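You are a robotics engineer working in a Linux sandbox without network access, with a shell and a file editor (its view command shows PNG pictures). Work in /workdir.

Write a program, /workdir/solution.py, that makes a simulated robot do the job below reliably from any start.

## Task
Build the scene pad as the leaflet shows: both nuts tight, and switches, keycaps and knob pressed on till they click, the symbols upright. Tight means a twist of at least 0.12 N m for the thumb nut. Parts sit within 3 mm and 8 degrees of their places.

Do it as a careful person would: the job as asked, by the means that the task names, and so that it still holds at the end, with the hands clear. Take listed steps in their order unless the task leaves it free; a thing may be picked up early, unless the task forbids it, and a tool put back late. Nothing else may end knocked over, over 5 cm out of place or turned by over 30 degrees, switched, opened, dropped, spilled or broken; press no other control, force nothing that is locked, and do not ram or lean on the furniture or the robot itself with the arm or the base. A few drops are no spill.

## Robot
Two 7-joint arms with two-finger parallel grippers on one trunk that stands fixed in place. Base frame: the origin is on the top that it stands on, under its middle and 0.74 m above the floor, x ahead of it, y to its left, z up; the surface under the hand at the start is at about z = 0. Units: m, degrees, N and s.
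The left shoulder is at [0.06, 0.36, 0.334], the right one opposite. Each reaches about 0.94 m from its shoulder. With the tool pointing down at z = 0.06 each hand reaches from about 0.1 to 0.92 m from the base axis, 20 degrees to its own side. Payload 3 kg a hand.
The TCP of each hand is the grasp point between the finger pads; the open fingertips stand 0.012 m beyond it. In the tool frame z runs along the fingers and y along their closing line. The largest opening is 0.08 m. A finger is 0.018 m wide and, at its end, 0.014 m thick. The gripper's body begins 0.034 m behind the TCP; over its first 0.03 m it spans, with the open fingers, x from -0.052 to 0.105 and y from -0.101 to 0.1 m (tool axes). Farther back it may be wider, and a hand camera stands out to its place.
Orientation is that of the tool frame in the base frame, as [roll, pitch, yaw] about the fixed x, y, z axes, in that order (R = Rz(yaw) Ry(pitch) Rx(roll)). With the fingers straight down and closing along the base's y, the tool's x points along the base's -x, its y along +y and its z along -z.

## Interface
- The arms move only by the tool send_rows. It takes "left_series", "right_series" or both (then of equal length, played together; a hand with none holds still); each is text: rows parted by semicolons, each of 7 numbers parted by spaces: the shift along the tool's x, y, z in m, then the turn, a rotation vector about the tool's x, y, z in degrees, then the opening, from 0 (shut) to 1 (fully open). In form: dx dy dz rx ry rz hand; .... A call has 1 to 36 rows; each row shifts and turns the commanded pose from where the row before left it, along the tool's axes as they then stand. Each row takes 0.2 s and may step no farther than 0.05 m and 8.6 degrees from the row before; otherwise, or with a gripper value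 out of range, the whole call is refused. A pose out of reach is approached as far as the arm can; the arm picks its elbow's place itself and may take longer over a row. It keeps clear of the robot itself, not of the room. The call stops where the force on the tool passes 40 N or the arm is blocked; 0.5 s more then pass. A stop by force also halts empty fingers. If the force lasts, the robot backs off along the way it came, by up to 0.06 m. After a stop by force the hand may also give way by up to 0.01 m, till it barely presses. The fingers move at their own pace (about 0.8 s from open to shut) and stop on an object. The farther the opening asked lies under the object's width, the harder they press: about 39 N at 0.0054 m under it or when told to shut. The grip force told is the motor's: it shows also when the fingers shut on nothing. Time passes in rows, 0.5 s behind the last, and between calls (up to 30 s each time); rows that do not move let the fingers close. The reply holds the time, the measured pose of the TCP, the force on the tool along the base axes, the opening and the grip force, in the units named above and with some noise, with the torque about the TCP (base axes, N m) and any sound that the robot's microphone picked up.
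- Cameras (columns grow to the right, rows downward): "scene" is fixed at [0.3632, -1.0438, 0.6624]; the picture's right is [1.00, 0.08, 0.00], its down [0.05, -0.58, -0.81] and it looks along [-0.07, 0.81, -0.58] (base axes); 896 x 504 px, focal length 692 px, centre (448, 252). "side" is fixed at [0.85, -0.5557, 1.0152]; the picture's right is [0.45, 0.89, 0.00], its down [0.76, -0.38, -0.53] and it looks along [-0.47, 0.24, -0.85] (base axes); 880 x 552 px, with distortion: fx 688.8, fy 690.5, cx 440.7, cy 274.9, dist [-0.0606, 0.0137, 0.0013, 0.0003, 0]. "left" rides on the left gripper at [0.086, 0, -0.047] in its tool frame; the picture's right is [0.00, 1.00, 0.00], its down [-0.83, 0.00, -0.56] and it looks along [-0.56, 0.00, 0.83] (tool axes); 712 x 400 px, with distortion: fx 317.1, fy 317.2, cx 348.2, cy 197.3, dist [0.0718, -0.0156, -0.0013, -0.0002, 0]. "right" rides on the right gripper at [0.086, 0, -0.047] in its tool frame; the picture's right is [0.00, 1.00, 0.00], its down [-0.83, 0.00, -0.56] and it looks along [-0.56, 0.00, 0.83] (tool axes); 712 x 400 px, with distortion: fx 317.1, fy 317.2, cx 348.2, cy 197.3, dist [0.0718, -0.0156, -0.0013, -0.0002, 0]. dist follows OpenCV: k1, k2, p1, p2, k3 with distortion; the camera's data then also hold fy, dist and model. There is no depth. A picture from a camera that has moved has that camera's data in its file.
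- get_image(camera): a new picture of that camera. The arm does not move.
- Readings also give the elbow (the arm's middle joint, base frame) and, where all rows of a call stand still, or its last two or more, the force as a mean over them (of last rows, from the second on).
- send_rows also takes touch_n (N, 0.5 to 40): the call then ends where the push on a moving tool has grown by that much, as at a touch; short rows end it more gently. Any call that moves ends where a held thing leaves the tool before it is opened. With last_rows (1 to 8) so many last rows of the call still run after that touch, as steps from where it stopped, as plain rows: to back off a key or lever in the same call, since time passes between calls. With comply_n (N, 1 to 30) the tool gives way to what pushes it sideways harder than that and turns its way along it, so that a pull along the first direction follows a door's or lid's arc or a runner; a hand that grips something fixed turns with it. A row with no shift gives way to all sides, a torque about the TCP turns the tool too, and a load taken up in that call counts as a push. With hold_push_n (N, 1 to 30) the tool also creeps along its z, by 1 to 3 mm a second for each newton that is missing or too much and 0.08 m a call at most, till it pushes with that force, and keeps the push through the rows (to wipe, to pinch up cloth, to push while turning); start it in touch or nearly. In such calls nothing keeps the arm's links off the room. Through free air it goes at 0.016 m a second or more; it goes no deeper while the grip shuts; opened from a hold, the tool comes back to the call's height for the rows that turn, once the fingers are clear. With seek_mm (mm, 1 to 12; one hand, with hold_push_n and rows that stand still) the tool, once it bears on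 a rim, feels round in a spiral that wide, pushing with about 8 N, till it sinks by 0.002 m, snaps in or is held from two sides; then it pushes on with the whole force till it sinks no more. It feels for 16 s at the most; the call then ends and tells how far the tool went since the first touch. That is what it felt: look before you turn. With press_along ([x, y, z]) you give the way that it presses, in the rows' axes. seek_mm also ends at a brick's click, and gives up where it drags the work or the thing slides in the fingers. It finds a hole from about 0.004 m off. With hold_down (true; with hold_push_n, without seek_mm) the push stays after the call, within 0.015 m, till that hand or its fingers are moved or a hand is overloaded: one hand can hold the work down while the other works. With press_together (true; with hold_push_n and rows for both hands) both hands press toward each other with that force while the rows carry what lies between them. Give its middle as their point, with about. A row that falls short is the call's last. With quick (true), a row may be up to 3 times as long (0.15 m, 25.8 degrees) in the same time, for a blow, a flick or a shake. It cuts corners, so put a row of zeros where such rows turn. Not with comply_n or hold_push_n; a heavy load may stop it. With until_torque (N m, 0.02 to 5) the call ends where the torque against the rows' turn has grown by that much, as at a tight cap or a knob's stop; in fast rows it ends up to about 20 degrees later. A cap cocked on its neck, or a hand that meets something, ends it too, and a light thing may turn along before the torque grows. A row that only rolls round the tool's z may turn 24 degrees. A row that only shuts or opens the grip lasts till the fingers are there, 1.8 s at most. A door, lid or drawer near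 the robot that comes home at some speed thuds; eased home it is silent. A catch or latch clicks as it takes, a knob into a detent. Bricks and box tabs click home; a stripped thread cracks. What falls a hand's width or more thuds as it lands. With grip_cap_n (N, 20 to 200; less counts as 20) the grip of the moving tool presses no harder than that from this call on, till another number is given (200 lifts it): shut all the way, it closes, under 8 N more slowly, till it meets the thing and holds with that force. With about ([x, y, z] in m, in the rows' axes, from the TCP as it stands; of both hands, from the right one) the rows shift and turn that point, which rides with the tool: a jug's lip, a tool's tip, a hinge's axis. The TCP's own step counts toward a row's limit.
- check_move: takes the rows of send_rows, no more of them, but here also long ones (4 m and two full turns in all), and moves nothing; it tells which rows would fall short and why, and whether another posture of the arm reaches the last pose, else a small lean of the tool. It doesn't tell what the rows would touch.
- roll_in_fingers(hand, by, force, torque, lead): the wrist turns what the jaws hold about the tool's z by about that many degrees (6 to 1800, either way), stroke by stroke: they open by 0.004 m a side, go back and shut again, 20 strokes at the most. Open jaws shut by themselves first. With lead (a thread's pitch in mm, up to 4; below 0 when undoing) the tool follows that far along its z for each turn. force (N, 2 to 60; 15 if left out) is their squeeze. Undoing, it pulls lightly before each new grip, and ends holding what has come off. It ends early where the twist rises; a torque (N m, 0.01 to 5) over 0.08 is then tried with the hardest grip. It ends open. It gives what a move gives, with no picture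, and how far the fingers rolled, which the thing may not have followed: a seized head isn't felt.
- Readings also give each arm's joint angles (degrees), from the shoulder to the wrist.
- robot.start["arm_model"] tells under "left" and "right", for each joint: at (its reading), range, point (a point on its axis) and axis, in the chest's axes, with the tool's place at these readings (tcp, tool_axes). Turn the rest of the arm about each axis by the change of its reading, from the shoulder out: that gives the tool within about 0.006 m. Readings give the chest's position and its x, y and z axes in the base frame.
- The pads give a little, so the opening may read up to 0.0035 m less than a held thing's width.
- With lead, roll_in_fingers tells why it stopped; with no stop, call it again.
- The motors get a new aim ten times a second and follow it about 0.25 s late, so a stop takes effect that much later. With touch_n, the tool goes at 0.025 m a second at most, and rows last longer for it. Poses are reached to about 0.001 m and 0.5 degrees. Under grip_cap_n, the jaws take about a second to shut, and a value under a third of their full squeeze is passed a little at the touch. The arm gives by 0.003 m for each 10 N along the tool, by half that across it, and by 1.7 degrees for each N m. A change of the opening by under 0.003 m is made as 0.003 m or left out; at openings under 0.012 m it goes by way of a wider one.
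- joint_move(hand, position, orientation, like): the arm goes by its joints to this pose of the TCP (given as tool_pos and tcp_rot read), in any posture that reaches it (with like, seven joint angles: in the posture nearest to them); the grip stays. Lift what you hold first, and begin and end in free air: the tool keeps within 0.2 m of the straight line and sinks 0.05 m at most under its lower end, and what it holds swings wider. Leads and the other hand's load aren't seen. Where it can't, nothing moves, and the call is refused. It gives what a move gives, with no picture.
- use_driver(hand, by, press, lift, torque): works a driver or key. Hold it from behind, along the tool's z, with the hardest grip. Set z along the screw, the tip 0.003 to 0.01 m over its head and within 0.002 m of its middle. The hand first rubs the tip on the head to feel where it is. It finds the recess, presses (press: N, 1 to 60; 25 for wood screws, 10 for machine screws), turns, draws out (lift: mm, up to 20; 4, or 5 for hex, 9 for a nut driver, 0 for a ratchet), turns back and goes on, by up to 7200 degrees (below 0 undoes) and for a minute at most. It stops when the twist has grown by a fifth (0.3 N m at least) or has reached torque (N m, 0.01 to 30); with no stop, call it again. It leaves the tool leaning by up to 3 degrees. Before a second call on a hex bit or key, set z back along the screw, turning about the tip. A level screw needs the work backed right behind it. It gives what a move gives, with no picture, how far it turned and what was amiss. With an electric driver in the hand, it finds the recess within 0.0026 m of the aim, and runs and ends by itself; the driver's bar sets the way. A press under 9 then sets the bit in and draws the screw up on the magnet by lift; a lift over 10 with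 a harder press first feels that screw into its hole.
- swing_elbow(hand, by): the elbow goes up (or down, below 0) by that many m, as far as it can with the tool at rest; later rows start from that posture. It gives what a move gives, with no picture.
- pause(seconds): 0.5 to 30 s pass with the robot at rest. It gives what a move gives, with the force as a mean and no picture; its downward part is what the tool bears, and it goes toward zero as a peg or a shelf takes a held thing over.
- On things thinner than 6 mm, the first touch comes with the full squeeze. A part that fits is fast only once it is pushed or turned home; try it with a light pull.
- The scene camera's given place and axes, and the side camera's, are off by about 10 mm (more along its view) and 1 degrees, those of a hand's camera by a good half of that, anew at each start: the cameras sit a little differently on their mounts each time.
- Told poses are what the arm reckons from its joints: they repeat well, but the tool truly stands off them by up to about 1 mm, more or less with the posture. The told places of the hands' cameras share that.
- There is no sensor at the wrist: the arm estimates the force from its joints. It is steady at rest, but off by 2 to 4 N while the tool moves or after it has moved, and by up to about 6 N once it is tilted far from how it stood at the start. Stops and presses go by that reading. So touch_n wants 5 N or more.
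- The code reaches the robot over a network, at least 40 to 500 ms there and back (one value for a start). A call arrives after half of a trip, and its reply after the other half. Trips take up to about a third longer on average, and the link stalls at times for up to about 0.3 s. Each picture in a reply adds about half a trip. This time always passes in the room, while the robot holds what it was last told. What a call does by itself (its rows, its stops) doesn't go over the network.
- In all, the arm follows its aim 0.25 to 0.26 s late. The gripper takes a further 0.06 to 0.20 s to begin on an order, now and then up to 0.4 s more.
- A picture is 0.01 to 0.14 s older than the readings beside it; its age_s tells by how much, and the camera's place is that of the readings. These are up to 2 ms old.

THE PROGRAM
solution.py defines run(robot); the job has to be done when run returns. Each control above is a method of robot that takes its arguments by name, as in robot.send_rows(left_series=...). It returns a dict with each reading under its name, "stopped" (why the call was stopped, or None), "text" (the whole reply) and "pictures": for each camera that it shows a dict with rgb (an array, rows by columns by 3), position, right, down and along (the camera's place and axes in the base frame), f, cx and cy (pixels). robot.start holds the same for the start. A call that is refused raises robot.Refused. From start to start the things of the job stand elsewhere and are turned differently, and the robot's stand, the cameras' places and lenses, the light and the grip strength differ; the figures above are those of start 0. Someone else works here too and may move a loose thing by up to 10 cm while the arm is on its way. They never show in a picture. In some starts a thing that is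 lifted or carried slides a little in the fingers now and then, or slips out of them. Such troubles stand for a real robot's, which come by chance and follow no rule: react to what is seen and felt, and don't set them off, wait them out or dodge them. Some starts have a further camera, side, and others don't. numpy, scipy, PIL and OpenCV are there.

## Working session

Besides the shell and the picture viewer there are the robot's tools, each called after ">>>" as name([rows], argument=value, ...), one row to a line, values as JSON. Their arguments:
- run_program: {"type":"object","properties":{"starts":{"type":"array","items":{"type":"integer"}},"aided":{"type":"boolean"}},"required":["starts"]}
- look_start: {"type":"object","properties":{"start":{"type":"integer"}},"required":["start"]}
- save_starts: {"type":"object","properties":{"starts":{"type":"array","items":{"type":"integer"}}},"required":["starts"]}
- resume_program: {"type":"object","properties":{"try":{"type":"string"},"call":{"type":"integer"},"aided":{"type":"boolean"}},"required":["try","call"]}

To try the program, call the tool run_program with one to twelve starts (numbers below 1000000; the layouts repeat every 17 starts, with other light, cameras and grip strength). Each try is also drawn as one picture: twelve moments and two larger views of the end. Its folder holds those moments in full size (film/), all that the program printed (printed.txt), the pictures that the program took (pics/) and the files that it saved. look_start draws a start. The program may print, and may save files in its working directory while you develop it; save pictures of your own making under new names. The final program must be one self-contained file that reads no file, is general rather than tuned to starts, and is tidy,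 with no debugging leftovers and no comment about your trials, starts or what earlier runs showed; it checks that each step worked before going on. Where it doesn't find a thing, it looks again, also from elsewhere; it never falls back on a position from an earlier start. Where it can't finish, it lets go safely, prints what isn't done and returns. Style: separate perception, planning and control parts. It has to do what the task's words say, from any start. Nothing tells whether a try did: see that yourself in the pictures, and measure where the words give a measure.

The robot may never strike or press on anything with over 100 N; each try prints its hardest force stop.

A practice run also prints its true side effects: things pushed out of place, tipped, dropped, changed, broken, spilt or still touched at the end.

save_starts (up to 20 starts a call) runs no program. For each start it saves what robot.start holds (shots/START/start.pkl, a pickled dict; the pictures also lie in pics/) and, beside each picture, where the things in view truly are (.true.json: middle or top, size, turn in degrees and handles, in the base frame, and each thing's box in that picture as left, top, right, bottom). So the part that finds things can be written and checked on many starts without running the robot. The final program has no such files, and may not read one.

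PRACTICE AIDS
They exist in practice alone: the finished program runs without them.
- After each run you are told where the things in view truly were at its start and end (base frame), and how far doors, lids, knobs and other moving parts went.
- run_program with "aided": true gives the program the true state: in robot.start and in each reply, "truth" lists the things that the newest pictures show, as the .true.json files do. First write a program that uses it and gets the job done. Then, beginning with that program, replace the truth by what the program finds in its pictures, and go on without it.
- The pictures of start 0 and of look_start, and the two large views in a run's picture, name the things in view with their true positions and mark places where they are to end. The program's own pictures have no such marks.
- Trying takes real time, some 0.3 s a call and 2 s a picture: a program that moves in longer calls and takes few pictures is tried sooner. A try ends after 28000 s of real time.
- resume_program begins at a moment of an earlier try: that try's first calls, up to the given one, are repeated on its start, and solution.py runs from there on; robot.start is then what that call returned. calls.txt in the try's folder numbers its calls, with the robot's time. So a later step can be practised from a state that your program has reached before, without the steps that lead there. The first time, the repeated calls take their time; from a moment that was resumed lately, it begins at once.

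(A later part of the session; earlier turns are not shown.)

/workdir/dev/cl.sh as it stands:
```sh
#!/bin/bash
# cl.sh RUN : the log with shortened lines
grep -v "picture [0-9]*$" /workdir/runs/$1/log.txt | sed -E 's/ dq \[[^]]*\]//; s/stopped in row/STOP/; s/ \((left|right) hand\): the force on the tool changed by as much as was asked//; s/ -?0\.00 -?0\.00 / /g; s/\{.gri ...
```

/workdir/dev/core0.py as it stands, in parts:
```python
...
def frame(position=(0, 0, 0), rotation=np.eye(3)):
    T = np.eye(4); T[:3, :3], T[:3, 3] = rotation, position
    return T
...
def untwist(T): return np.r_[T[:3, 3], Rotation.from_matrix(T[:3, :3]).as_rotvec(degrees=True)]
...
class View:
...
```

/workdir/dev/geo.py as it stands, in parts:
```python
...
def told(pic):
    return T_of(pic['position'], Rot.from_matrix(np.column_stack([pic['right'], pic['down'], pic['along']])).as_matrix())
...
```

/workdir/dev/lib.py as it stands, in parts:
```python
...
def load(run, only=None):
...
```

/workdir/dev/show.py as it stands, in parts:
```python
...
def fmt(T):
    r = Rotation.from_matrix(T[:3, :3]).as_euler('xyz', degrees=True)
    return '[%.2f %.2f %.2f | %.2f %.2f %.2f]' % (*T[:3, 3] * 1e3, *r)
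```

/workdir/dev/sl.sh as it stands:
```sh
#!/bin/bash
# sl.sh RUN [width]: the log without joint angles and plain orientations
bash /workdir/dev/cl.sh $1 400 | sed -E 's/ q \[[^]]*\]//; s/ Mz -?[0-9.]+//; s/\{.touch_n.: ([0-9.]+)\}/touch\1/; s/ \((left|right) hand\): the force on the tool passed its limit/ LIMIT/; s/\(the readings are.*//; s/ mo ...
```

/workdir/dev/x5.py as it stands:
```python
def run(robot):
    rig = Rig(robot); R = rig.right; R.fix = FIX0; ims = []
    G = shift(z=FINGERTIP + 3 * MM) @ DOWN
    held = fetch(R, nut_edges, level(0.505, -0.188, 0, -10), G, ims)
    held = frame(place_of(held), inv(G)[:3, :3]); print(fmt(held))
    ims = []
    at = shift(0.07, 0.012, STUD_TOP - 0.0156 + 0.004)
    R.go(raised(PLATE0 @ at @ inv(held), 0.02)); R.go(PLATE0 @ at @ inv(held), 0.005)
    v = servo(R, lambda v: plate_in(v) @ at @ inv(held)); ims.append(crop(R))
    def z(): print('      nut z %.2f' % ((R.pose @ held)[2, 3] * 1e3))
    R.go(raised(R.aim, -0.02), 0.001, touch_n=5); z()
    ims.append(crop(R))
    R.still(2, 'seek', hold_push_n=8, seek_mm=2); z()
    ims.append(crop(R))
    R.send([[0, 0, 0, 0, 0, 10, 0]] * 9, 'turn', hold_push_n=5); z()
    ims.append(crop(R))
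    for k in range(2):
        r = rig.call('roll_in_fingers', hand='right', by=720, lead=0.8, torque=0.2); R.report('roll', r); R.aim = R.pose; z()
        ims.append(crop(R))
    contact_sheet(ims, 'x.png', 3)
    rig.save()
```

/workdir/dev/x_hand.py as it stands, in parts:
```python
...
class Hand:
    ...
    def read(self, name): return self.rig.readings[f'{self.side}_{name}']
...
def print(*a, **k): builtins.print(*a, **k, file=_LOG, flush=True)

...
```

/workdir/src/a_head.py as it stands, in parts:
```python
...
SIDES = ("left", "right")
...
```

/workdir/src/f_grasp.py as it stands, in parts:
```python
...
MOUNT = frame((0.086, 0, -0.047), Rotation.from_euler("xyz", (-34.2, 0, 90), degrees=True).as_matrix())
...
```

```bash
cd /workdir && for r in 17 19 21 22 24 27 28; do echo == $r; grep -E "ENTERED.*nut|roll_in|SETBACK in screw" runs/041_start$r/log.txt | sed -E 's/ q \[[^]]*\]//; s/\{.by.: (-?[0-9]+)[^}]*\}/by\1/' | sed -E 's/\] \[[^]]*\]/]/; s/ F \[[^]]*\] Mz [-0-9.]+//; s/ roll_in_fingers//; s/fingers rolled: //; s/ \/ strokes:/ s/; s/stopped: the twist at the wrist rose to the torque asked for/TW/; s/^ +#[0-9]+ [0-9.]+ [lr] by//; s/ table.*//; s/ gap / g/; s/,//g' | cut -c1-130 | paste -sd'|' | sed 's/|  ENTERED/\n/g'; done
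```

```text
== 17
  ENTERED left nut left 37 over 4.75|600 [258.6 -137.0 41.5]  g26.5 600.0 s 4|600 [258.0 -134.6 40.0]  g26.5 600.0 s 5|600 [258.5 -131.7 39.0]  g27.5 600.0 s 5|600 [259.6 -130.6 39.3]  g26.5 356.0 s 4 / TW|600 [260.0 -130.5 39.1]  g26.5 1.0 s 2 / TW|90 [260.0 -130.3 39.3]  g26.5 90.0 s 2
 right nut left 47 over 4.77|600 [355.7 -230.8 40.6]  g27.8 600.0 s 5|600 [354.3 -230.8 39.5]  g26.7 600.0 s 5|600 [354.9 -229.7 39.4]  g27.5 600.0 s 5|600 [354.3 -228.6 39.2]  g26.5 372.0 s 4 / TW|600 [354.4 -228.4 39.0]  g26.5 64.0 s 3 / TW|90 [354.2 -228.6 39.3]  g26.5 90.0 s 2
== 19
  ENTERED left nut left 41 over 5.00|600 [286.3 -78.4 41.4]  g27.8 600.0 s 5|600 [284.5 -76.9 41.4]  g27.4 600.0 s 5|600 [285.1 -74.1 40.7]  g26.3 600.0 s 5|600 [285.2 -73.4 40.8]  g26.3 342.0 s 4 / TW|600 [285.3 -73.6 40.6]  g26.3 1.0 s 2 / TW|-720 [285.2 -73.0 41.6]  g26.3 -720.0 s 5|! SETBACK in screw_tight the left nut jammed on its way down|600 [284.1 -70.9 40.0]  g27.4 600.0 s 5|600 [284.4 -70.1 39.5]  g26.3 107.0 s 3 / TW|600 [284.8 -70.2 39.4]  g26.3 1.0 s 2 / TW|90 [284.6 -70.0 39.3]  g26.3 90.0 s 4
 right nut left 54 over 5.14|600 [286.4 -209.6 41.7]  g26.3 600.0 s 5|600 [286.0 -208.8 39.9]  g26.3 600.0 s 5|600 [284.0 -209.2 39.1]  g26.3 600.0 s 5|600 [283.7 -206.2 38.1]  g26.3 371.0 s 5 / TW|600 [283.3 -206.4 37.9]  g26.6 11.0 s 2 / TW|90 [281.9 -208.1 38.5]  g26.3 90.0 s 2
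== 21
  ENTERED left nut left 42 over 5.62|600 [288.1 -178.7 42.1]  g26.4 600.0 s 5|600 [287.6 -177.6 40.8]  g26.4 600.0 s 5|600 [287.8 -175.0 40.9]  g26.4 600.0 s 5|600 [287.3 -174.7 39.5]  g26.4 362.0 s 4 / TW|600 [287.5 -174.9 39.2]  g26.4 2.0 s 2 / TW|90 [287.6 -175.0 39.1]  g26.4 2.0 s 2 / TW
 right nut left 54 over 4.61|600 [288.5 -313.1 41.0]  g26.7 600.0 s 5|600 [286.8 -312.1 39.1]  g26.4 600.0 s 5|600 [286.1 -311.2 38.6]  g26.4 600.0 s 4|600 [285.5 -310.0 37.9]  g26.4 332.0 s 4 / TW|600 [285.7 -310.0 37.5]  g26.4 2.0 s 2 / TW|90 [285.8 -309.5 37.9]  g26.4 90.0 s 4
== 22
  ENTERED left nut left 37 over 4.23|600 [287.5 -76.0 42.1]  g26.6 600.0 s 5|600 [286.7 -74.7 41.8]  g26.3 600.0 s 5|600 [287.4 -71.0 41.3]  g26.3 600.0 s 5|600 [287.3 -69.9 43.7]  g4.0 410.0 s 3 / stopped: the grip shut on nothing|! SETBACK in screw_tight the left nut can't be turned: the grip shut on nothing|600 [287.3 -68.7 37.4]  g27.4 2.0 s 2 / TW|600 [287.2 -68.8 37.5]  g26.3 1.0 s 2 / TW|90 [287.2 -68.7 37.4]  g26.6 2.0 s 2 / TW
 right nut left 45 over 4.22|600 [285.2 -208.5 41.1]  g27.7 600.0 s 5|600 [283.9 -207.9 41.1]  g27.7 600.0 s 5|600 [283.0 -205.1 41.1]  g27.7 600.0 s 4|600 [282.3 -204.9 41.2]  g27.4 384.0 s 5 / TW|600 [282.4 -204.5 41.1]  g26.3 2.0 s 2 / TW|-720 [282.9 -203.8 42.2]  g26.3 -720.0 s 5|! SETBACK in screw_tight the right nut jammed on its way down|600 [281.5 -203.4 39.8]  g26.3 600.0 s 5|600 [281.3 -203.3 39.8]  g26.3 103.0 s 3 / TW|600 [281.0 -203.0 39.8]  g26.3 2.0 s 2 / TW|90 [281.3 -203.0 39.5]  g26.3 1.0 s 2 / TW
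== 24
  ENTERED left nut right 41 over 4.36|600 [285.8 -81.4 42.1]  g26.5 600.0 s 5|600 [286.7 -81.8 42.0]  g26.5 600.0 s 4|600 [288.4 -82.7 40.8]  g26.4 600.0 s 5|600 [288.8 -82.9 40.4]  g26.5 365.0 s 5 / TW|600 [288.8 -83.2 40.3]  g26.4 2.0 s 2 / TW|90 [288.8 -83.4 40.4]  g26.5 90.0 s 2
 right nut left 49 over 4.98|600 [285.3 -223.2 40.8]  g26.7 600.0 s 5|600 [284.4 -222.0 40.2]  g27.5 600.0 s 5|600 [284.8 -221.5 38.8]  g27.4 600.0 s 5|600 [284.3 -220.9 38.2]  g26.5 355.0 s 5 / TW|600 [283.6 -221.5 38.4]  g26.5 335.0 s 7 / TW|90 [282.5 -220.8 38.8]  g26.5 90.0 s 2
== 27
  ENTERED left nut right 41 over 5.10|600 [238.7 69.2 41.9]  g26.5 600.0 s 5|600 [239.1 69.3 40.8]  g26.5 600.0 s 5|600 [240.0 68.5 38.7]  g26.5 600.0 s 5|600 [240.3 67.9 38.0]  g26.6 344.0 s 5 / TW|600 [239.8 66.6 38.3]  g26.6 182.0 s 4 / TW|90 [239.7 67.1 38.6]  g26.5 90.0 s 2
 right nut left 61 over 4.94|600 [235.9 -72.5 41.5]  g27.5 600.0 s 5|600 [235.9 -72.6 40.5]  g26.5 600.0 s 4|600 [235.9 -71.5 39.8]  g26.5 600.0 s 5|600 [235.3 -70.9 38.5]  g26.6 355.0 s 5 / TW|600 [234.8 -71.4 38.3]  g26.5 2.0 s 2 / TW|90 [235.2 -71.6 38.7]  g26.6 90.0 s 2
== 28
  ENTERED left nut left 35 over 4.80|600 [259.9 -135.5 41.5]  g27.6 600.0 s 4|600 [261.9 -132.6 40.0]  g26.4 600.0 s 5|600 [262.6 -129.9 39.2]  g26.4 600.0 s 5|600 [264.6 -129.3 38.1]  g26.4 357.0 s 4 / TW|600 [265.0 -129.2 37.9]  g26.4 2.0 s 2 / TW|90 [264.3 -130.1 38.0]  g26.4 90.0 s 3
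 right nut left 52 over 4.38|600 [358.7 -230.8 40.3]  g27.6 600.0 s 4|600 [358.7 -230.0 38.9]  g27.6 600.0 s 5|600 [358.7 -230.4 37.1]  g27.6 600.0 s 5|600 [358.1 -229.2 36.2]  g27.6 346.0 s 4 / TW|600 [358.0 -229.2 36.0]  g27.6 1.0 s 2 / TW|90 [358.2 -229.1 35.7]  g26.7 1.0 s 2 / TW
```

```bash
cd /workdir && bash dev/sl.sh 041_start20 150 | sed -n '/SETBACK in screw/,$p' | sed -n '1,34p' | cut -c1-140; echo; bash dev/sl.sh 041_start19 150 | sed -n '/SETBACK in screw/,$p' | grep -E "fit|left_in|retake" | sed -n '1,20p' | cut -c1-140
```

```text
! SETBACK in screw_tight the right nut jammed on its way down
 #224 765.0 l 1 rows grip [239.2 -157.9 41.6] [178.7 2.1 172.9] F [0.2 -0.2 -0.3] gap 22.3 
> recover () 
 #225 766.9 l 5 rows [237.2 -158.3 87.7] [178.7 2.1 172.9] F [-0.4 0.4 -0.1] gap 22.3 
> mount (right nut) 
> left_in_seat (right nut) 
< outlook (left [ 71.115 22.629 -0.073 126.727 0.055 30.644 71. ]) 0.2s
 #226 768.3 l joint [239.5 -163.1 98.5] [-179.9 0.2 -179.9] F [0.1 0.0 0.7] gap 22.3 
 fit track_pad built_edges [49] [225.94 -95.75 1.44 | 0.02 0.02 -89.11] 0.41/116 moved [3.25 0.44 0.43 | 0.02 0.02 0.54]
 fit track_pad built_edges [49] [225.75 -87.93 1.53 | 0.00 0.12 -89.01] 0.93/113 moved [-4.57 0.30 0.52 | 0.00 0.12 0.64]
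 fit <genexpr> seated_nut_edges [49] [239.12 -157.38 23.26 | 1.27 0.35 -89.01] 0.44/27 moved [-0.38 0.17 1.28 | 1.27 0.22 0.01]
 fit <genexpr> seated_nut_edges [49] [238.72 -157.32 23.85 | 1.72 0.62 -88.99] 0.44/27 moved [-0.44 -0.22 -0.13 | 1.71 0.50 0.02]
 fit <genexpr> seated_nut_edges [49] [238.35 -157.26 24.43 | 2.13 0.98 -88.96] 0.48/27 moved [-0.50 -0.60 -1.55 | 2.13 0.85 0.06]
 fit <genexpr> seated_nut_edges [49] [237.98 -157.21 24.97 | 2.59 1.34 -88.89] 0.48/27 moved [-0.56 -0.96 -3.01 | 2.58 1.21 0.12]
 fit <genexpr> seated_nut_edges [49] [238.97 -157.96 29.99 | 0.02 -0.20 -88.97] 0.07/27 moved [0.21 0.01 0.01 | 0.02 -0.33 0.05]
 fit <genexpr> seated_nut_edges [49] [238.96 -157.96 31.98 | 0.00 0.17 -88.96] 0.07/27 moved [0.21 0.01 -0.00 | -0.00 0.04 0.06]
 fit <genexpr> seated_nut_edges [49] [239.30 -157.87 35.29 | -0.78 0.99 -89.14] 0.11/27 moved [0.12 0.35 1.31 | -0.78 0.87 -0.12]
 fit <genexpr> seated_nut_edges [49] [238.92 -157.93 36.09 | 0.03 1.31 -89.17] 0.11/27 moved [0.17 -0.03 0.11 | 0.03 1.18 -0.16]
 fit <genexpr> nut_marks [49] [239.26 -157.85 23.86 | -1.42 -0.41 -89.00] 0.56/36 moved [0.10 0.31 1.88 | -1.43 -0.54 0.01]
 fit <genexpr> nut_marks [49] [238.95 -157.76 24.60 | -0.77 -0.19 -89.01] 0.58/36 moved [0.00 -0.00 0.62 | -0.78 -0.32 0.01]
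 fit <genexpr> nut_marks [49] [238.67 -157.82 24.98 | -0.81 -0.49 -89.00] 0.56/36 moved [0.07 -0.28 -1.00 | -0.81 -0.61 0.01]
 fit <genexpr> nut_marks [49] [238.33 -157.84 25.47 | -0.86 -0.54 -89.00] 0.56/36 moved [0.08 -0.63 -2.51 | -0.86 -0.67 0.01]
 fit <genexpr> nut_marks [49] [239.36 -157.91 30.48 | -2.38 0.88 -89.05] 0.17/36 moved [0.16 0.41 0.50 | -2.39 0.75 -0.04]
 fit <genexpr> nut_marks [49] [238.76 -158.07 31.49 | -2.21 0.82 -89.05] 0.22/36 moved [0.32 -0.19 -0.49 | -2.21 0.70 -0.03]
 fit <genexpr> nut_marks [49] [238.67 -157.45 31.87 | -1.24 -0.13 -89.00] 0.11/36 moved [-0.30 -0.28 -2.11 | -1.25 -0.25 0.01]
 fit <genexpr> nut_marks [49] [238.71 -158.06 34.99 | 1.03 0.21 -89.02] 0.08/36 moved [0.31 -0.24 -0.99 | 1.03 0.08 -0.00]
> find (nut) 
> examine (nut [93.51 -186.41 0.00 | 0.00]) 
< outlook (left [ 86.509 23.499 -0.308 128.106 0.258 28.396 -49. ]) 0.2s
 #228 773.1 l joint [96.1 -183.6 85.7] [-179.9 -0.2 44.8] F [0.6 0.9 1.4] gap 22.3 
 discover nut 50 [93.01 -188.43 0.02 | 0.00] 0.25/36 from [96.69 -187.19 0.00 | 0.00]
< next_to_search [ 0.062 -0.026 0. ] 0.0s
< outlook (left [ 72.826 -15.44 3.307 154.452 1.342 40.971 -105.) 0.2s
 #230 776.1 l joint [156.0 -25.3 217.9] [179.9 0.0 0.1] F [0.0 -0.7 -0.1] gap 22.3 

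> left_in_seat (left nut) 
 fit track_pad built_edges [42] [274.61 -149.67 0.68 | 0.08 0.03 -88.93] 0.36/114 moved [0.10 -0.28 -0.33 | 0.08 0.03 1.04]
 fit track_pad built_edges [42] [274.44 -142.99 0.76 | 0.03 0.13 -88.87] 0.91/116 moved [-6.57 -0.44 -0.25 | 0.03 0.13 1.11]
 fit <genexpr> seated_nut_edges [42] [285.34 -72.24 22.94 | 1.40 -3.17 -88.61] 0.67/27 moved [-0.57 0.31 1.41 | 1.37 -3.30 0.26]
 fit <genexpr> seated_nut_edges [42] [285.12 -71.91 23.49 | 1.98 -3.19 -88.64] 0.70/27 moved [-0.90 0.09 -0.05 | 1.95 -3.32 0.23]
 fit <genexpr> seated_nut_edges [42] [284.88 -71.55 24.07 | 2.69 -2.88 -88.67] 0.78/27 moved [-1.26 -0.14 -1.47 | 2.66 -3.02 0.20]
 fit <genexpr> seated_nut_edges [42] [286.00 -72.57 28.79 | -0.67 0.60 -88.57] 0.15/26 moved [-0.23 0.96 1.25 | -0.71 0.47 0.30]
 fit <genexpr> seated_nut_edges [42] [285.71 -72.19 29.54 | -0.19 0.12 -88.56] 0.15/26 moved [-0.61 0.68 0.01 | -0.23 -0.02 0.31]
 fit <genexpr> seated_nut_edges [42] [285.53 -71.93 30.14 | 0.37 -0.25 -88.36] 0.15/26 moved [-0.88 0.50 -1.40 | 0.34 -0.39 0.51]
 fit <genexpr> seated_nut_edges [42] [285.04 -72.83 33.56 | 0.04 0.15 -88.87] 0.07/27 moved [0.02 -0.01 0.03 | 0.00 0.01 -0.00]
 fit <genexpr> seated_nut_edges [42] [284.36 -72.77 33.39 | 0.76 0.26 -88.92] 0.07/27 moved [-0.05 -0.69 -2.15 | 0.72 0.13 -0.05]
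 fit <genexpr> nut_marks [42] [285.60 -72.58 22.26 | -1.92 0.11 -88.87] 0.50/36 moved [-0.23 0.55 0.72 | -1.96 -0.02 -0.00]
 fit <genexpr> nut_marks [42] [285.37 -72.27 22.73 | -1.93 0.42 -88.88] 0.53/36 moved [-0.54 0.33 -0.80 | -1.96 0.28 -0.01]
 fit <genexpr> nut_marks [42] [285.14 -71.95 23.23 | -1.92 0.74 -88.88] 0.56/36 moved [-0.86 0.10 -2.31 | -1.95 0.61 -0.01]
 fit <genexpr> nut_marks [42] [284.77 -73.41 28.99 | 1.28 0.02 -88.87] 0.19/36 moved [0.58 -0.29 1.46 | 1.25 -0.12 -0.00]
 fit <genexpr> nut_marks [42] [284.81 -73.42 28.88 | 0.34 4.03 -88.91] 0.28/36 moved [0.60 -0.25 -0.65 | 0.31 3.90 -0.04]
 fit <genexpr> nut_marks [42] [284.54 -73.20 29.34 | 0.01 3.88 -88.91] 0.28/36 moved [0.38 -0.52 -2.19 | -0.02 3.75 -0.04]
 fit <genexpr> nut_marks [42] [285.32 -72.13 31.12 | -1.09 0.91 -88.89] 0.19/36 moved [-0.68 0.29 -2.42 | -1.12 0.77 -0.02]
 fit <genexpr> nut_marks [42] [285.87 -72.37 36.09 | -1.49 0.09 -88.86] 0.19/36 moved [-0.43 0.83 0.55 | -1.52 -0.05 0.00]
< left_in_seat [284.88 -71.55 24.07 | 2.69 -2.88 -88.67] 0.5s
```

```bash
cd /workdir && bash dev/sl.sh 041_start18 170 | sed -n '/> mount/,$p' | head -90
```

```text
> mount (board) 
> find (board) 
> examine (board [278.73 369.34 8.00 | 54.00]) 
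< outlook (right [ 69.913 45.005 0.076 76.849 -0.063 58.146 -65. ]) 0.1s
 #52 99.4 r joint [313.3 334.9 159.9] [179.8 0.0 -45.0] F [-1.5 -1.3 -1.2] gap 40.0 
 discover board 16 [280.61 378.22 2.19 | 2.00 0.12 52.24] 0.90/130 from [283.93 376.21 8.00 | 54.00]
< examine [280.61 378.22 2.19 | 2.00 0.12 52.24] 0.6s
< find [280.61 378.22 2.19 | 2.00 0.12 52.24] 0.6s
< to_seat (Plan(253 l [38.00 -0.00 15.20 | -180.00 0.00 -90.00]) Plan(255 l [38.00 0.00 15.20 | 180.00 0.00 90.00])) 0.1s
< aside (Plan(24 r [38.00 -4.65 17.67 | -180.00 22.00 -90.00]) Plan(33 r [38.00 -6.20 18.04 | 180.00 -30.00 90.00])) 0.0s
< out_of_corner (Plan(24 r [38.00 -4.65 17.67 | -180.00 22.00 -90.00]) Plan(33 r [38.00 -6.20 18.04 | 180.00 -30.00 90.00])) 0.4s
> move_aside (board [280.61 378.22 2.19 | 2.00 0.12 52.24] (Plan(24 r [38.00 -4.65 17.67 | -180.00 22.00 -90.00]) Plan(33 r [38.00 -6.20 18.04 | 180.00 -30.00 90.00]))) 
> try_to_take (board [280.61 378.22 2.19 | 2.00 0.12 52.24] Plan(24 r [38.00 -4.65 17.67 | -180.00 22.00 -90.00])) 
> take (board [280.61 378.22 2.19 | 2.00 0.12 52.24] Plan(24 r [38.00 -4.65 17.67 | -180.00 22.00 -90.00])) 
 #54 102.4 r joint [346.0 375.9 127.1] [179.7 24.2 -37.6] F [-1.1 -0.5 0.0] gap 40.0 
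 #55 103.6 r 1 rows grip [345.9 375.9 127.3] [179.8 24.2 -37.7] F [-1.1 -0.5 -0.1] gap 24.0 
 fit locate board_edges [17] [280.31 378.22 2.31 | 2.17 0.15 52.30] 0.86/130 moved [-0.18 0.24 0.11 | 0.17 0.03 0.06]
 #57 check every row is in reach
 #58 106.4 r 6 rows [319.0 397.7 50.8] [179.8 24.2 -37.7] F [-0.6 -1.6 0.7] gap 24.0 
 fit locate board_edges [18] [280.00 378.60 2.47 | 2.45 0.12 51.83] 0.64/129 moved [0.11 0.48 0.13 | 0.29 -0.05 -0.47]
 #60 108.1 r 2 rows [313.7 402.2 37.6] [179.7 24.2 -38.2] F [-0.9 -1.4 1.1] gap 24.0 
 #61 110.0 r 5 rows [311.9 402.5 36.3] [-179.9 24.6 -38.0] F [0.3 -1.4 -0.4] gap 24.0 
 #62 113.5 r 14 rows touch5 [307.1 406.4 23.5] [-179.9 24.6 -38.0] F [-1.9 -1.4 0.1] gap 24.0 
< touch False 0.0s
 #63 115.2 r 4 rows touch5 [307.1 405.9 18.9] [-179.9 24.6 -38.0] F [-2.0 -1.2 0.6] gap 24.0 
< touch False 0.0s
 #64 116.6 r 1 rows grip [307.1 405.8 20.4] [-179.8 24.6 -38.0] F [-1.2 -1.2 1.3] gap 10.6 
 #65 118.4 r 5 rows [310.1 404.4 31.9] [-179.9 24.6 -38.0] F [-1.2 0.4 -2.3] gap 10.6 
 #66 121.0 r 9 rows [343.8 376.2 128.2] [-179.9 24.6 -38.0] F [0.0 0.3 1.6] gap 10.6 
 fit recognise board_edges [19] [316.94 347.73 110.90 | 3.31 0.01 52.05] 0.75/87 moved [-0.75 -0.85 0.01 | 0.86 -0.11 0.24]
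< try_to_take True 0.3s
> set_down ([407.22 426.75 0.00 | -45.16]) 
 #68 125.1 r 14 rows [402.3 368.1 124.3] [-179.6 21.4 -135.1] F [-1.1 -1.9 -1.3] gap 10.6 
 #69 127.2 r joint [402.0 368.0 124.3] [-179.8 21.5 -135.3] F [-2.4 -2.4 -2.6] gap 10.6 
 fit recognise board_edges [20] [377.80 396.93 106.50 | 0.08 0.02 -45.23] 0.72/86 moved [0.09 -0.20 0.05 | -0.10 0.03 0.10]
 #71 129.8 r 6 rows [431.8 397.6 41.9] [-179.8 21.5 -135.4] F [0.5 -3.0 0.0] gap 10.6 
 #72 133.8 r 25 rows touch5 [432.6 399.8 30.5] [-179.9 22.0 -135.4] F [-0.4 -2.0 -0.1] gap 10.6 STOP 16
 #73 135.4 r 15 rows touch5 [432.7 399.7 30.6] [-179.8 21.6 -135.3] F [-1.1 -3.5 0.3] gap 10.6 STOP 4
< touch True 0.0s
! SETBACK in set_down something lies on the free spot
> recover () 
> put_aside () 
 #74 137.8 r 8 rows [405.4 373.0 123.4] [-179.8 21.6 -135.3] F [-1.0 -1.1 -1.2] gap 10.6 
< aside () 0.3s
! SETBACK in put_aside there is no room to put the board down
> recover () 
> put_aside () 
< aside () 0.3s
! SETBACK in put_aside there is no room to put the board down
> recover () 
> put_aside () 
< aside () 0.3s
! SETBACK in put_aside there is no room to put the board down
> recover () 
> put_aside () 
< aside () 0.3s
! SETBACK in put_aside there is no room to put the board down
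> recover () 
> put_aside () 
< aside () 0.3s
! SETBACK in put_aside there is no room to put the board down
 #75 147.4 r 36 rows [213.9 -186.5 729.1] [180.0 -21.1 -133.1] F [-0.5 -0.3 -1.1] gap 10.6 
 #76 148.6 r 2 rows [209.1 -201.8 746.1] [179.9 -22.3 -133.0] F [0.0 0.8 -0.9] gap 10.6 
```

```bash
cd /workdir && bash dev/sl.sh 041_start25 170 | sed -n '/> mount/,$p' | grep -vE "^> (move_aside|try_to)|^< (aside|examine|outlook|touch)" | head -56; for r in 23 26; do echo; bash dev/sl.sh 041_start$r 250 | sed -n '/> mount/,$p' | grep -E "check|> take|to_seat|out_of|discover" | head -14; done
```

```text
> mount (board) 
> find (board) 
> examine (board [204.76 264.89 8.00 | 30.00]) 
 #50 107.4 r joint [205.3 215.7 160.0] [-179.9 0.2 -90.0] F [0.9 0.2 0.6] gap 39.7 
 discover board 15 [203.05 272.37 0.31 | 4.96 -0.33 -150.51] 0.79/130 from [207.59 268.12 8.00 | 30.00]
< find [203.05 272.37 0.31 | 4.96 -0.33 -150.51] 0.7s
< to_seat () 0.0s
< out_of_corner (Plan(24 r [38.00 4.65 17.67 | 180.00 22.00 90.00]) Plan(30 r [38.00 2.58 16.80 | 180.00 12.00 90.00]) Plan(34 r [38.00 4.65 17.67 | 180.00 22.00 90.00]) 
> take (board [203.05 272.37 0.31 | 4.96 -0.33 -150.51] Plan(24 r [38.00 4.65 17.67 | 180.00 22.00 90.00])) 
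 #52 111.2 r joint [186.7 224.9 118.0] [179.9 17.2 -60.6] F [-0.5 0.2 1.9] gap 39.7 
 #53 112.6 r 1 rows grip [186.7 224.9 118.0] [179.9 17.1 -60.7] F [-0.6 0.1 1.7] gap 23.7 
 fit locate board_edges [16] [202.38 272.76 0.35 | 4.44 0.05 -150.71] 0.85/130 moved [0.39 -0.67 0.09 | -0.52 0.36 -0.23]
 #55 check every row is in reach
 #56 115.7 r 5 rows [174.3 237.9 55.3] [-179.9 17.4 -60.6] F [0.1 1.7 1.4] gap 23.7 
 fit locate board_edges [17] [202.65 272.27 0.86 | 4.39 -0.12 -150.41] 0.68/130 moved [0.00 0.60 0.47 | -0.06 -0.15 0.31]
 #58 117.7 r 2 rows [172.1 241.5 42.8] [-179.9 17.4 -60.1] F [0.5 0.9 3.0] gap 23.7 
 #59 119.6 r 5 rows [175.4 242.2 39.3] [179.6 17.7 -60.3] F [-1.4 -0.2 2.6] gap 23.7 
 #60 123.1 r 13 rows touch5 [172.8 246.6 25.9] [179.6 17.7 -60.3] F [-1.4 -0.5 1.9] gap 23.7 
 #61 124.9 r 4 rows touch5 [172.9 246.5 22.7] [179.6 17.7 -60.3] F [-0.9 -0.4 2.2] gap 23.7 
 #62 126.6 r 1 rows grip [172.9 246.5 22.8] [179.7 17.7 -60.3] F [-1.1 -0.3 2.5] gap 4.6 
 #63 128.1 r 1 rows grip [172.9 246.5 22.7] [179.7 17.7 -60.3] F [-1.3 -0.4 2.3] gap 23.7 
! SETBACK in take the fingers missed the board
< try_to_take False 0.3s
> find (board) 
> examine (board [207.59 268.12 8.00 | 30.00]) 
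 #64 130.8 r 8 rows [187.9 221.0 115.7] [179.7 17.7 -60.2] F [0.2 0.8 0.9] gap 23.7 
 #65 132.7 r joint [241.9 233.6 158.9] [179.8 0.1 -45.1] F [0.5 0.3 1.8] gap 23.7 
 discover board 18 [202.71 271.60 1.29 | 5.22 0.49 -150.92] 0.84/129 from [207.47 270.02 8.00 | 30.00]
< find [202.71 271.60 1.29 | 5.22 0.49 -150.92] 0.5s
< to_seat () 0.0s
< out_of_corner (Plan(51 r [38.00 6.75 18.10 | 180.00 33.00 90.00]) Plan(65 l [38.00 9.50 17.66 | -180.00 -50.00 -90.00]) Plan(67 l [38.00 9.50 17.66 | -180.00 -50.00 -90
> take (board [202.71 271.60 1.29 | 5.22 0.49 -150.92] Plan(51 r [38.00 6.75 18.10 | 180.00 33.00 90.00])) 
 #67 136.6 r joint [199.9 196.3 132.9] [-179.3 28.0 -60.9] F [-1.7 1.0 1.3] gap 23.7 
 #68 137.7 r 1 rows grip [200.0 196.4 132.7] [-179.4 27.9 -60.9] F [-1.8 1.3 1.2] gap 23.7 
 fit locate board_edges [19] [202.93 272.67 0.63 | 4.64 -0.12 -150.58] 0.82/130 moved [-0.70 -0.89 -0.59 | -0.58 -0.58 0.40]
 #70 check every row is in reach
 #71 140.8 r 5 rows [187.1 224.1 74.3] [179.6 28.4 -60.7] F [-1.0 0.3 2.0] gap 23.7 
 fit locate board_edges [20] [202.23 273.21 0.68 | 4.46 -0.00 -150.74] 0.68/130 moved [0.34 -0.81 0.12 | -0.18 0.11 -0.17]
 #73 143.0 r 3 rows [177.3 239.9 42.3] [179.7 28.4 -60.7] F [-0.6 0.0 1.2] gap 23.7 
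 #74 145.0 r 5 rows [177.2 238.0 38.7] [179.9 28.8 -60.6] F [-0.2 2.0 2.5] gap 23.7 
 #75 148.7 r 14 rows touch5 [173.7 244.7 25.0] [-180.0 28.8 -60.6] F [-0.8 2.0 3.1] gap 23.7 
 #76 150.4 r 4 rows touch5 [173.7 244.7 22.8] [-180.0 28.8 -60.6] F [-0.1 1.3 3.1] gap 23.7 
 #77 152.2 r 1 rows grip [173.6 244.7 22.9] [-179.6 28.6 -60.6] F [-1.0 0.3 1.3] gap 4.6 
 #78 153.7 r 1 rows grip [173.6 244.8 22.8] [-179.6 28.6 -60.6] F [-1.0 0.1 1.3] gap 23.7 
! SETBACK in take the fingers missed the board
< try_to_take False 0.2s
> find (board) 
> examine (board [207.47 270.02 8.00 | 30.00]) 
 #79 156.8 r 10 rows [201.8 194.4 128.6] [-179.6 28.6 -60.6] F [-0.6 0.3 0.4] gap 23.7 
 #80 159.4 r joint [256.2 270.2 159.3] [180.0 -0.1 0.0] F [-0.9 0.5 0.6] gap 23.7 
 discover board 21 [202.69 271.64 1.62 | 5.13 0.43 -150.98] 0.78/129 from [206.58 271.30 8.00 | 30.00]
< find [202.69 271.64 1.62 | 5.13 0.43 -150.98] 0.6s
< to_seat () 0.0s
< out_of_corner (Plan(65 l [38.00 9.50 17.66 | -180.00 -50.00 -90.00]) Plan(67 l [38.00 9.50 17.66 | -180.00 -50.00 -90.00]) Plan(70 l [38.00 10.16 17.28 | -180.00 -55.00
> take (board [202.69 271.64 1.62 | 5.13 0.43 -150.98] Plan(65 l [38.00 9.50 17.66 | -180.00 -50.00 -90.00])) 
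 #82 163.3 r joint [373.5 82.6 379.1] [160.4 -9.5 -57.0] F [-0.6 1.4 0.5] gap 23.7 

 discover board 15 [129.04 -165.81 1.54 | 3.77 0.05 -98.12] 0.99/130 from [129.79 -166.37 8.00 | 84.00]
< to_seat () 0.0s
< out_of_corner (Plan(95 r [38.00 10.52 17.00 | -180.00 -58.00 -90.00]) Plan(105 l [38.00 10.52 17.00 | -180.00 -58.00 -90.00]) Plan(208 l [38.00 10.52 17.00 | -180.00 -58.00 -90.00])) 0.1s
> take (board [129.04 -165.81 1.54 | 3.77 0.05 -98.12] Plan(95 r [38.00 10.52 17.00 | -180.00 -58.00 -90.00])) 
 #59 check right hand would fall short: row 2 3 (row 2: the arm would meet the robot's body; short by 0.007 m and 0.0 degrees; no clear posture reaches the last pose from here; it does with the tool turned by [-9.0 1.0 12.0] degrees about the base ax
 discover board 17 [129.45 -165.80 1.58 | 3.20 0.39 -98.08] 0.98/129 from [130.02 -167.33 8.00 | 84.00]
< to_seat () 0.0s
< out_of_corner (Plan(93 l [38.00 10.16 17.28 | -180.00 -55.00 -90.00]) Plan(104 l [38.00 10.52 17.00 | -180.00 -58.00 -90.00]) Plan(207 l [38.00 10.52 17.00 | -180.00 -58.00 -90.00])) 0.1s
> take (board [129.45 -165.80 1.58 | 3.20 0.39 -98.08] Plan(93 l [38.00 10.16 17.28 | -180.00 -55.00 -90.00])) 
 #67 check left hand would fall short: row 2 3 (row 2: the arm would meet the robot's body; short by 0.009 m and 0.0 degrees; no clear posture reaches the last pose from here; it does with the tool turned by [-9.0 1.0 12.0] degrees about the base axe
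 discover board 19 [130.39 -166.74 2.12 | 2.53 0.31 -98.30] 0.99/130 from [130.10 -166.27 8.00 | 84.00]
< to_seat () 0.0s
< out_of_corner (Plan(89 l [38.00 10.52 17.00 | -180.00 -58.00 -90.00])) 0.2s
> take (board [130.39 -166.74 2.12 | 2.53 0.31 -98.30] Plan(89 l [38.00 10.52 17.00 | -180.00 -58.00 -90.00])) 

 discover board 16 [69.16 145.41 3.09 | 2.42 0.25 97.15] 0.89/130 from [74.39 144.18 8.00 | 96.00]
< to_seat () 0.0s
< out_of_corner () 0.0s
 discover board 17 [69.40 145.47 3.00 | 2.36 0.66 97.38] 0.91/130 from [74.10 147.50 8.00 | 96.00]
< to_seat () 0.0s
< out_of_corner () 0.0s
 discover board 18 [69.21 145.14 3.08 | 2.27 0.52 97.34] 0.90/130 from [73.38 144.98 8.00 | 96.00]
< to_seat () 0.0s
< out_of_corner () 0.0s
```

```bash
cd /workdir && cat > tmp/a.py <<'EOF'
exec(open('/workdir/dev/lib.py').read())
for run in ['041_start18','041_start23','041_start25','041_start26','040_start10','040_start14','040_start9','040_start6']:
    try: V=load(run)
    except Exception as e: print(run,e); continue
    for side in SIDES:
        out=[]
        for v in [v for v in V if v.side==side][::4][:3]:
            r=v.info['readings']; raw_=frame(r[side+'_tool_pos'],Rotation.from_euler('xyz',r[side+'_tcp_rot'],degrees=True).as_matrix())
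            out.append(fmt(inv(raw_)@v.tool))
        print(run,side,*out, 'fix',fmt([v for v in V if v.side==side][-1].fix))
EOF
python tmp/a.py; grep -E "camera|feel_deck" -A0 runs/041_start25/log.txt | cut -c1-150; bash dev/sl.sh 041_start25 150 | sed -n '/> feel_deck/,/> mount/p' | grep -E "touch|fit"
```

```text
041_start18 left [-0.50 0.23 -0.22 | 0.07 0.01 -0.02] [0.22 0.71 -0.26 | 0.02 -0.08 -0.05] fix [5.29 6.14 -9.14 | -0.23 -0.48 0.52]
041_start18 right [0.12 -0.67 0.09 | 0.00 -0.06 -0.01] [-0.81 0.56 -0.44 | 0.02 0.04 0.03] [0.72 0.90 0.02 | 0.04 -0.06 0.00] fix [-4.88 -1.73 -5.78 | -0.17 -0.18 -0.76]
041_start23 left [0.19 -0.73 -0.07 | 0.11 -0.03 0.08] [-0.07 0.60 -0.02 | -0.05 -0.05 0.18] [0.16 -0.51 0.50 | -0.09 0.06 0.10] fix [2.70 2.02 -4.60 | 0.36 1.00 0.60]
041_start23 right [0.01 0.74 0.28 | 0.04 0.06 -0.24] [0.73 0.14 -0.29 | -0.01 0.04 0.11] [0.42 0.35 0.49 | -0.06 0.09 0.08] fix [1.83 -2.81 5.40 | -0.62 -0.20 -0.04]
041_start25 left [-0.44 1.02 -0.09 | 0.10 0.10 0.02] [-0.29 -0.82 -0.07 | 0.00 -0.01 0.14] [-0.24 0.87 -0.05 | -0.10 -0.04 0.07] fix [-0.42 -0.11 5.62 | 0.29 0.16 0.11]
041_start25 right [-5.08 -0.79 6.00 | -0.03 -0.03 0.07] [-3.79 0.05 5.49 | -0.06 0.02 0.08] [-3.83 -1.05 5.64 | 0.02 -0.04 0.04] fix [4.76 -0.07 -21.31 | 0.14 0.13 -0.31]
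041_start26 left [-1.03 0.17 -0.43 | 0.06 0.00 -0.02] [0.30 -0.32 -0.17 | -0.11 -0.04 -0.05] fix [2.72 -1.16 1.07 | 0.16 0.40 0.65]
041_start26 right [-0.34 -0.81 0.00 | -0.21 0.22 -0.04] [-0.70 0.58 -0.27 | 0.06 -0.11 0.05] [-0.05 0.88 -0.58 | -0.01 -0.18 0.11] fix [-1.39 3.14 -6.85 | -0.13 -0.27 0.20]
040_start10 left [-0.90 0.48 -0.49 | 0.01 -0.02 -0.00] [0.12 -0.50 -0.36 | -0.02 -0.04 -0.15] [-0.53 0.14 -0.09 | -0.10 -0.05 0.03] fix [7.81 2.69 -4.91 | -0.21 0.42 -0.07]
040_start10 right [-0.12 -0.64 -0.22 | -0.14 0.15 -0.01] [-0.60 0.85 -0.20 | 0.06 -0.03 0.04] [0.70 0.28 -0.22 | -0.01 -0.08 0.03] fix [1.39 5.18 0.77 | -0.60 0.25 0.19]
040_start14 left [0.03 0.65 -0.31 | 0.09 -0.18 -0.13] [-0.76 -0.08 0.03 | 0.01 0.12 -0.19] [0.72 0.29 -0.42 | -0.18 -0.16 -0.11] fix [-4.27 0.59 -9.42 | -0.06 -0.66 0.13]
040_start14 right [-1.10 -0.30 -0.54 | 0.12 0.13 -0.06] [0.67 0.64 -0.55 | -0.12 -0.10 -0.11] [0.01 -0.85 -0.12 | -0.01 0.13 -0.17] fix [3.89 -0.26 -4.05 | 0.21 0.17 -0.35]
040_start9 left [-0.68 0.31 -0.07 | -0.04 -0.01 0.02] [0.03 -0.71 -0.25 | 0.03 -0.03 -0.03] [-0.25 0.30 -0.46 | -0.17 0.08 -0.06] fix [-0.62 5.30 9.27 | -0.71 0.12 -0.43]
040_start9 right [-0.51 -0.93 -0.35 | -0.02 0.09 -0.02] [0.07 0.72 -0.26 | 0.01 -0.07 0.08] [0.82 -0.36 -0.37 | 0.02 -0.05 -0.00] fix [2.30 -3.50 -0.15 | -0.12 0.28 -0.39]
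040_start6 left [0.09 0.09 0.30 | -0.08 0.05 0.02] [-0.49 -0.29 -0.49 | 0.03 -0.06 -0.02] [0.05 -1.01 -0.53 | 0.02 0.01 0.04] fix [-8.16 4.56 13.48 | -0.08 0.96 -0.38]
040_start6 right [-3.05 0.21 2.84 | -0.14 -0.10 0.02] [-2.49 0.68 3.05 | -0.07 -0.06 0.11] [-3.08 -0.34 3.34 | -0.06 -0.23 0.01] fix [2.82 -1.11 -15.80 | 0.48 -0.10 -0.05]
  camera ([-0.42 -0.08 5.58 | 0.29 0.16 0.11], [301.04 195.09 0.33 | -0.00 0.01 -135.00])
> feel_deck (left) 
--
  fit feel_deck base_edges [8] [301.06 195.05 0.22 | -0.21 0.19 -134.97] 0.75/161 moved [0.01 0.03 -0.11 | -0.21 0.17 0.03]
--
  camera ([4.76 -0.07 -21.31 | 0.14 0.13 -0.31], [301.51 193.75 -0.76 | -0.08 -0.08 -135.18])
> feel_deck (right) 
 #24 53.5 l 13 rows touch5 [300.3 194.9 26.6] [-179.9 -0.1 -135.0] F [0.6 -1.4 0.8] gap 0.0 STOP 9
 #25 55.0 l 7 rows touch5 [300.0 194.7 26.6] [-179.9 -0.1 -134.9] F [0.7 -2.0 -0.3] gap 0.0 STOP 3
< touch True 0.0s
 fit feel_deck base_edges [8] [301.06 195.05 0.22 | -0.21 0.19 -134.97] 0.75/161 moved [0.01 0.03 -0.11 | -0.21 0.17 0.03]
 fit track_pad base_edges [9] [311.93 190.68 -4.48 | -0.16 0.00 -135.49] 0.45/216 moved [0.37 0.21 -4.48 | -0.16 0.00 -0.49]
 fit track_pad base_edges [9] [311.99 185.27 -18.14 | -0.15 -0.13 -135.55] 0.98/216 moved [4.15 4.08 -18.14 | -0.15 -0.13 -0.55]
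 #47 100.6 r 13 rows touch5 [301.1 189.9 25.9] [180.0 -0.1 -135.3] F [-0.5 0.5 6.1] gap 0.6 
< touch False 0.0s
```

>>> save_starts(starts=[17,18,19,20,21,22,23,24,25,26,27,28,29,30,31,32,33,34,35,36])

```text
shots/17: start.pkl, pics/000_scene.true.json, pics/000_right.true.json, pics/000_left.true.json, pics/000_side.true.json
shots/18: start.pkl, pics/000_scene.true.json, pics/000_right.true.json, pics/000_left.true.json, pics/000_side.true.json
shots/19: start.pkl, pics/000_scene.true.json, pics/000_right.true.json, pics/000_left.true.json, pics/000_side.true.json
shots/20: start.pkl, pics/000_scene.true.json, pics/000_right.true.json, pics/000_left.true.json
shots/21: start.pkl, pics/000_scene.true.json, pics/000_right.true.json, pics/000_left.true.json, pics/000_side.true.json
shots/22: start.pkl, pics/000_scene.true.json, pics/000_right.true.json, pics/000_left.true.json, pics/000_side.true.json
shots/23: start.pkl, pics/000_scene.true.json, pics/000_right.true.json, pics/000_left.true.json, pics/000_side.true.json
shots/24: start.pkl, pics/000_scene.true.json, pics/000_right.true.json, pics/000_left.true.json, pics/000_side.true.json
shots/25: start.pkl, pics/000_scene.true.json, pics/000_right.true.json, pics/000_left.true.json, pics/000_side.true.json
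shots/26: start.pkl, pics/000_scene.true.json, pics/000_right.true.json, pics/000_left.true.json
shots/27: start.pkl, pics/000_scene.true.json, pics/000_right.true.json, pics/000_left.true.json
shots/28: start.pkl, pics/000_scene.true.json, pics/000_right.true.json, pics/000_left.true.json, pics/000_side.true.json
shots/29: start.pkl, pics/000_scene.true.json, pics/000_right.true.json, pics/000_left.true.json, pics/000_side.true.json
shots/30: start.pkl, pics/000_scene.true.json, pics/000_right.true.json, pics/000_left.true.json, pics/000_side.true.json
shots/31: start.pkl, pics/000_scene.true.json, pics/000_right.true.json, pics/000_left.true.json, pics/000_side.true.json
shots/32: start.pkl, pics/000_scene.true.json, pics/000_right.true.json, pics/000_left.true.json, pics/000_side.true.json
shots/33: start.pkl, pics/000_scene.true.json, pics/000_right.true.json, pics/000_left.true.json, pics/000_side.true.json
shots/34: start.pkl, pics/000_scene.true.json, pics/000_right.true.json, pics/000_left.true.json, pics/000_side.true.json
shots/35: start.pkl, pics/000_scene.true.json, pics/000_right.true.json, pics/000_left.true.json, pics/000_side.true.json
shots/36: start.pkl, pics/000_scene.true.json, pics/000_right.true.json, pics/000_left.true.json, pics/000_side.true.json
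```

```bash
cd /workdir && cat > tmp/a.py <<'EOF'
exec(open('/workdir/dev/lib.py').read())
import os
for s in range(37):
    f=f'shots/{s}/start.pkl'
    if not os.path.exists(f): continue
    r=pickle.load(open(f,'rb')); out=[]
    for side in SIDES:
        v=View(r['pictures'][side]); raw_=frame(r[side+'_tool_pos'],Rotation.from_euler('xyz',r[side+'_tcp_rot'],degrees=True).as_matrix())
        d=untwist(inv(raw_)@v.told@inv(MOUNT)); out.append('%s %.1f f%.0f'%(np.round(d[:3]*1e3,1),norm(d[3:]),v.lens[0,0]))
    print(s,*out,r['pictures']['left']['rgb'].shape[:2],np.round(np.array(r['chest position'])*1e3).tolist(), end=' | ' if s%2==0 else '\n')
EOF
python tmp/a.py
```

```text
0 [ 0.  -0.7 -0.2] 0.1 f317 [ 0.5 -0.5 -0.4] 0.1 f317 (400, 712) [0.0, -0.0, 334.0] | 1 [-0.8 -0.6  0. ] 0.1 f317 [-0.3 -1.  -0.2] 0.1 f317 (400, 712) [0.0, -0.0, 334.0]
2 [-1.2 -0.4 -0.5] 0.1 f317 [ 1.1 -0.6  0.8] 0.2 f317 (400, 712) [0.0, -0.0, 334.0] | 3 [ 0.1  0.3 -0.5] 0.0 f317 [ 0.   0.3 -0. ] 0.1 f317 (400, 712) [-0.0, -0.0, 334.0]
4 [-0.4  0.6 -0.4] 0.2 f317 [-0.7  0.4 -0.1] 0.2 f317 (400, 712) [-0.0, -0.0, 334.0] | 5 [-0.8 -0.6 -0.3] 0.1 f317 [-0.3 -0.7 -0.5] 0.1 f317 (400, 712) [0.0, -0.0, 334.0]
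6 [-0.1  0.4 -0.3] 0.2 f317 [-2.8  0.8  3.2] 0.1 f317 (400, 712) [-0.0, -0.0, 334.0] | 7 [-0.   0.4 -0.5] 0.1 f317 [-0.4  0.7 -0.3] 0.1 f317 (400, 712) [-0.0, -0.0, 334.0]
8 [-0.2 -0.3 -0.5] 0.1 f317 [ 0.4 -0.5 -0.5] 0.1 f317 (400, 712) [0.0, -0.0, 334.0] | 9 [-0.9  0.2 -0.1] 0.0 f317 [-1.1 -0.2 -0.1] 0.0 f317 (400, 712) [0.0, -0.0, 334.0]
10 [-0.8 -0.  -0.4] 0.1 f317 [-0.7 -0.8 -0.1] 0.0 f317 (400, 712) [0.0, -0.0, 334.0] | 11 [-0.8 -0.1 -0.2] 0.1 f317 [-0.8 -0.5 -0.2] 0.1 f317 (400, 712) [-0.0, 0.0, 334.0]
12 [-0.7 -0.2 -0.4] 0.0 f317 [-0.1 -0.8 -0.1] 0.0 f317 (400, 712) [-0.0, -0.0, 334.0] | 13 [ 0.4 -0.2 -0.1] 0.1 f317 [1.  0.1 0. ] 0.1 f317 (400, 712) [-0.0, 0.0, 334.0]
14 [-0.2  1.2 -0.4] 0.2 f317 [-1.3  0.6 -0.5] 0.2 f317 (400, 712) [0.0, -0.0, 334.0] | 15 [ 0.9 -0.4  0. ] 0.1 f317 [ 0.9  0.3 -0. ] 0.1 f317 (400, 712) [-0.0, -0.0, 334.0]
16 [-0.2 -0.9 -0.1] 0.1 f317 [ 0.7 -0.5 -0.1] 0.2 f317 (400, 712) [-0.0, -0.0, 334.0] | 17 [ 0.5 -0.5 -0.5] 0.1 f317 [ 0.4  0.2 -0.1] 0.1 f317 (400, 712) [-0.0, -0.0, 334.0]
18 [-0.9 -0.6 -0.3] 0.1 f317 [-0.3 -0.8 -0.4] 0.0 f317 (400, 712) [-0.0, -0.0, 334.0] | 19 [-0.6  0.6 -0.1] 0.1 f317 [-1.1  0.6 -0.3] 0.1 f317 (400, 712) [-0.0, -0.0, 334.0]
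20 [-0.5  0.1 -0.5] 0.1 f317 [-0.7 -0.2 -0.2] 0.1 f317 (400, 712) [0.0, 0.0, 334.0] | 21 [-0.9  0.4 -0.3] 0.1 f317 [-1.1 -0.3 -0.5] 0.1 f317 (400, 712) [0.0, -0.0, 334.0]
22 [-0.7  0.9 -0.2] 0.1 f317 [-1.2  0.4 -0.2] 0.1 f317 (400, 712) [0.0, 0.0, 334.0] | 23 [ 0.7 -0.5 -0.1] 0.1 f317 [ 0.7  0.3 -0.2] 0.1 f317 (400, 712) [0.0, 0.0, 334.0]
24 [-0.8  0.2 -0.3] 0.2 f317 [-1.2  0.  -0.1] 0.2 f317 (400, 712) [-0.0, 0.0, 334.0] | 25 [-1.   0.3 -0.1] 0.1 f317 [-5.2 -0.4  5.9] 0.1 f317 (400, 712) [0.0, -0.0, 334.0]
26 [-0.9 -0.5 -0.1] 0.1 f317 [-0.6 -0.9 -0.2] 0.1 f317 (400, 712) [0.0, 0.0, 334.0] | 27 [-0.   0.1 -0.3] 0.1 f317 [-0.1  0.8 -0.2] 0.1 f317 (400, 712) [-0.0, -0.0, 334.0]
28 [ 0.4 -0.3 -0.3] 0.1 f317 [ 0.6  0.3 -0. ] 0.1 f317 (400, 712) [0.0, 0.0, 334.0] | 29 [ 0.3 -0.1 -0.3] 0.1 f317 [ 0.4  0.6 -0.2] 0.0 f317 (400, 712) [0.0, -0.0, 334.0]
30 [-0.1  0.4 -0.1] 0.1 f317 [ 0.1  0.7 -0.3] 0.1 f317 (400, 712) [-0.0, 0.0, 334.0] | 31 [ 0.   0.8 -0.3] 0.1 f317 [-0.5  0.8 -0.1] 0.1 f317 (400, 712) [-0.0, 0.0, 334.0]
32 [-0.2  0.5 -0.3] 0.1 f317 [-0.9  0.7 -0.5] 0.1 f317 (400, 712) [-0.0, 0.0, 334.0] | 33 [ 0.4  0.  -0.2] 0.1 f317 [ 0.6  0.8 -0.1] 0.0 f317 (400, 712) [-0.0, 0.0, 334.0]
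34 [ 0.4  0.2 -0.2] 0.1 f317 [ 0.2  0.4 -0.4] 0.1 f317 (400, 712) [-0.0, 0.0, 334.0] | 35 [-0.5 -0.7 -0.2] 0.1 f317 [-0.1 -0.8 -0.2] 0.1 f317 (400, 712) [-0.0, 0.0, 334.0]
36 [-2.1  0.1  1.7] 0.1 f317 [-0.9 -0.6 -0. ] 0.1 f317 (400, 712) [-0.0, -0.0, 334.0] | 
```

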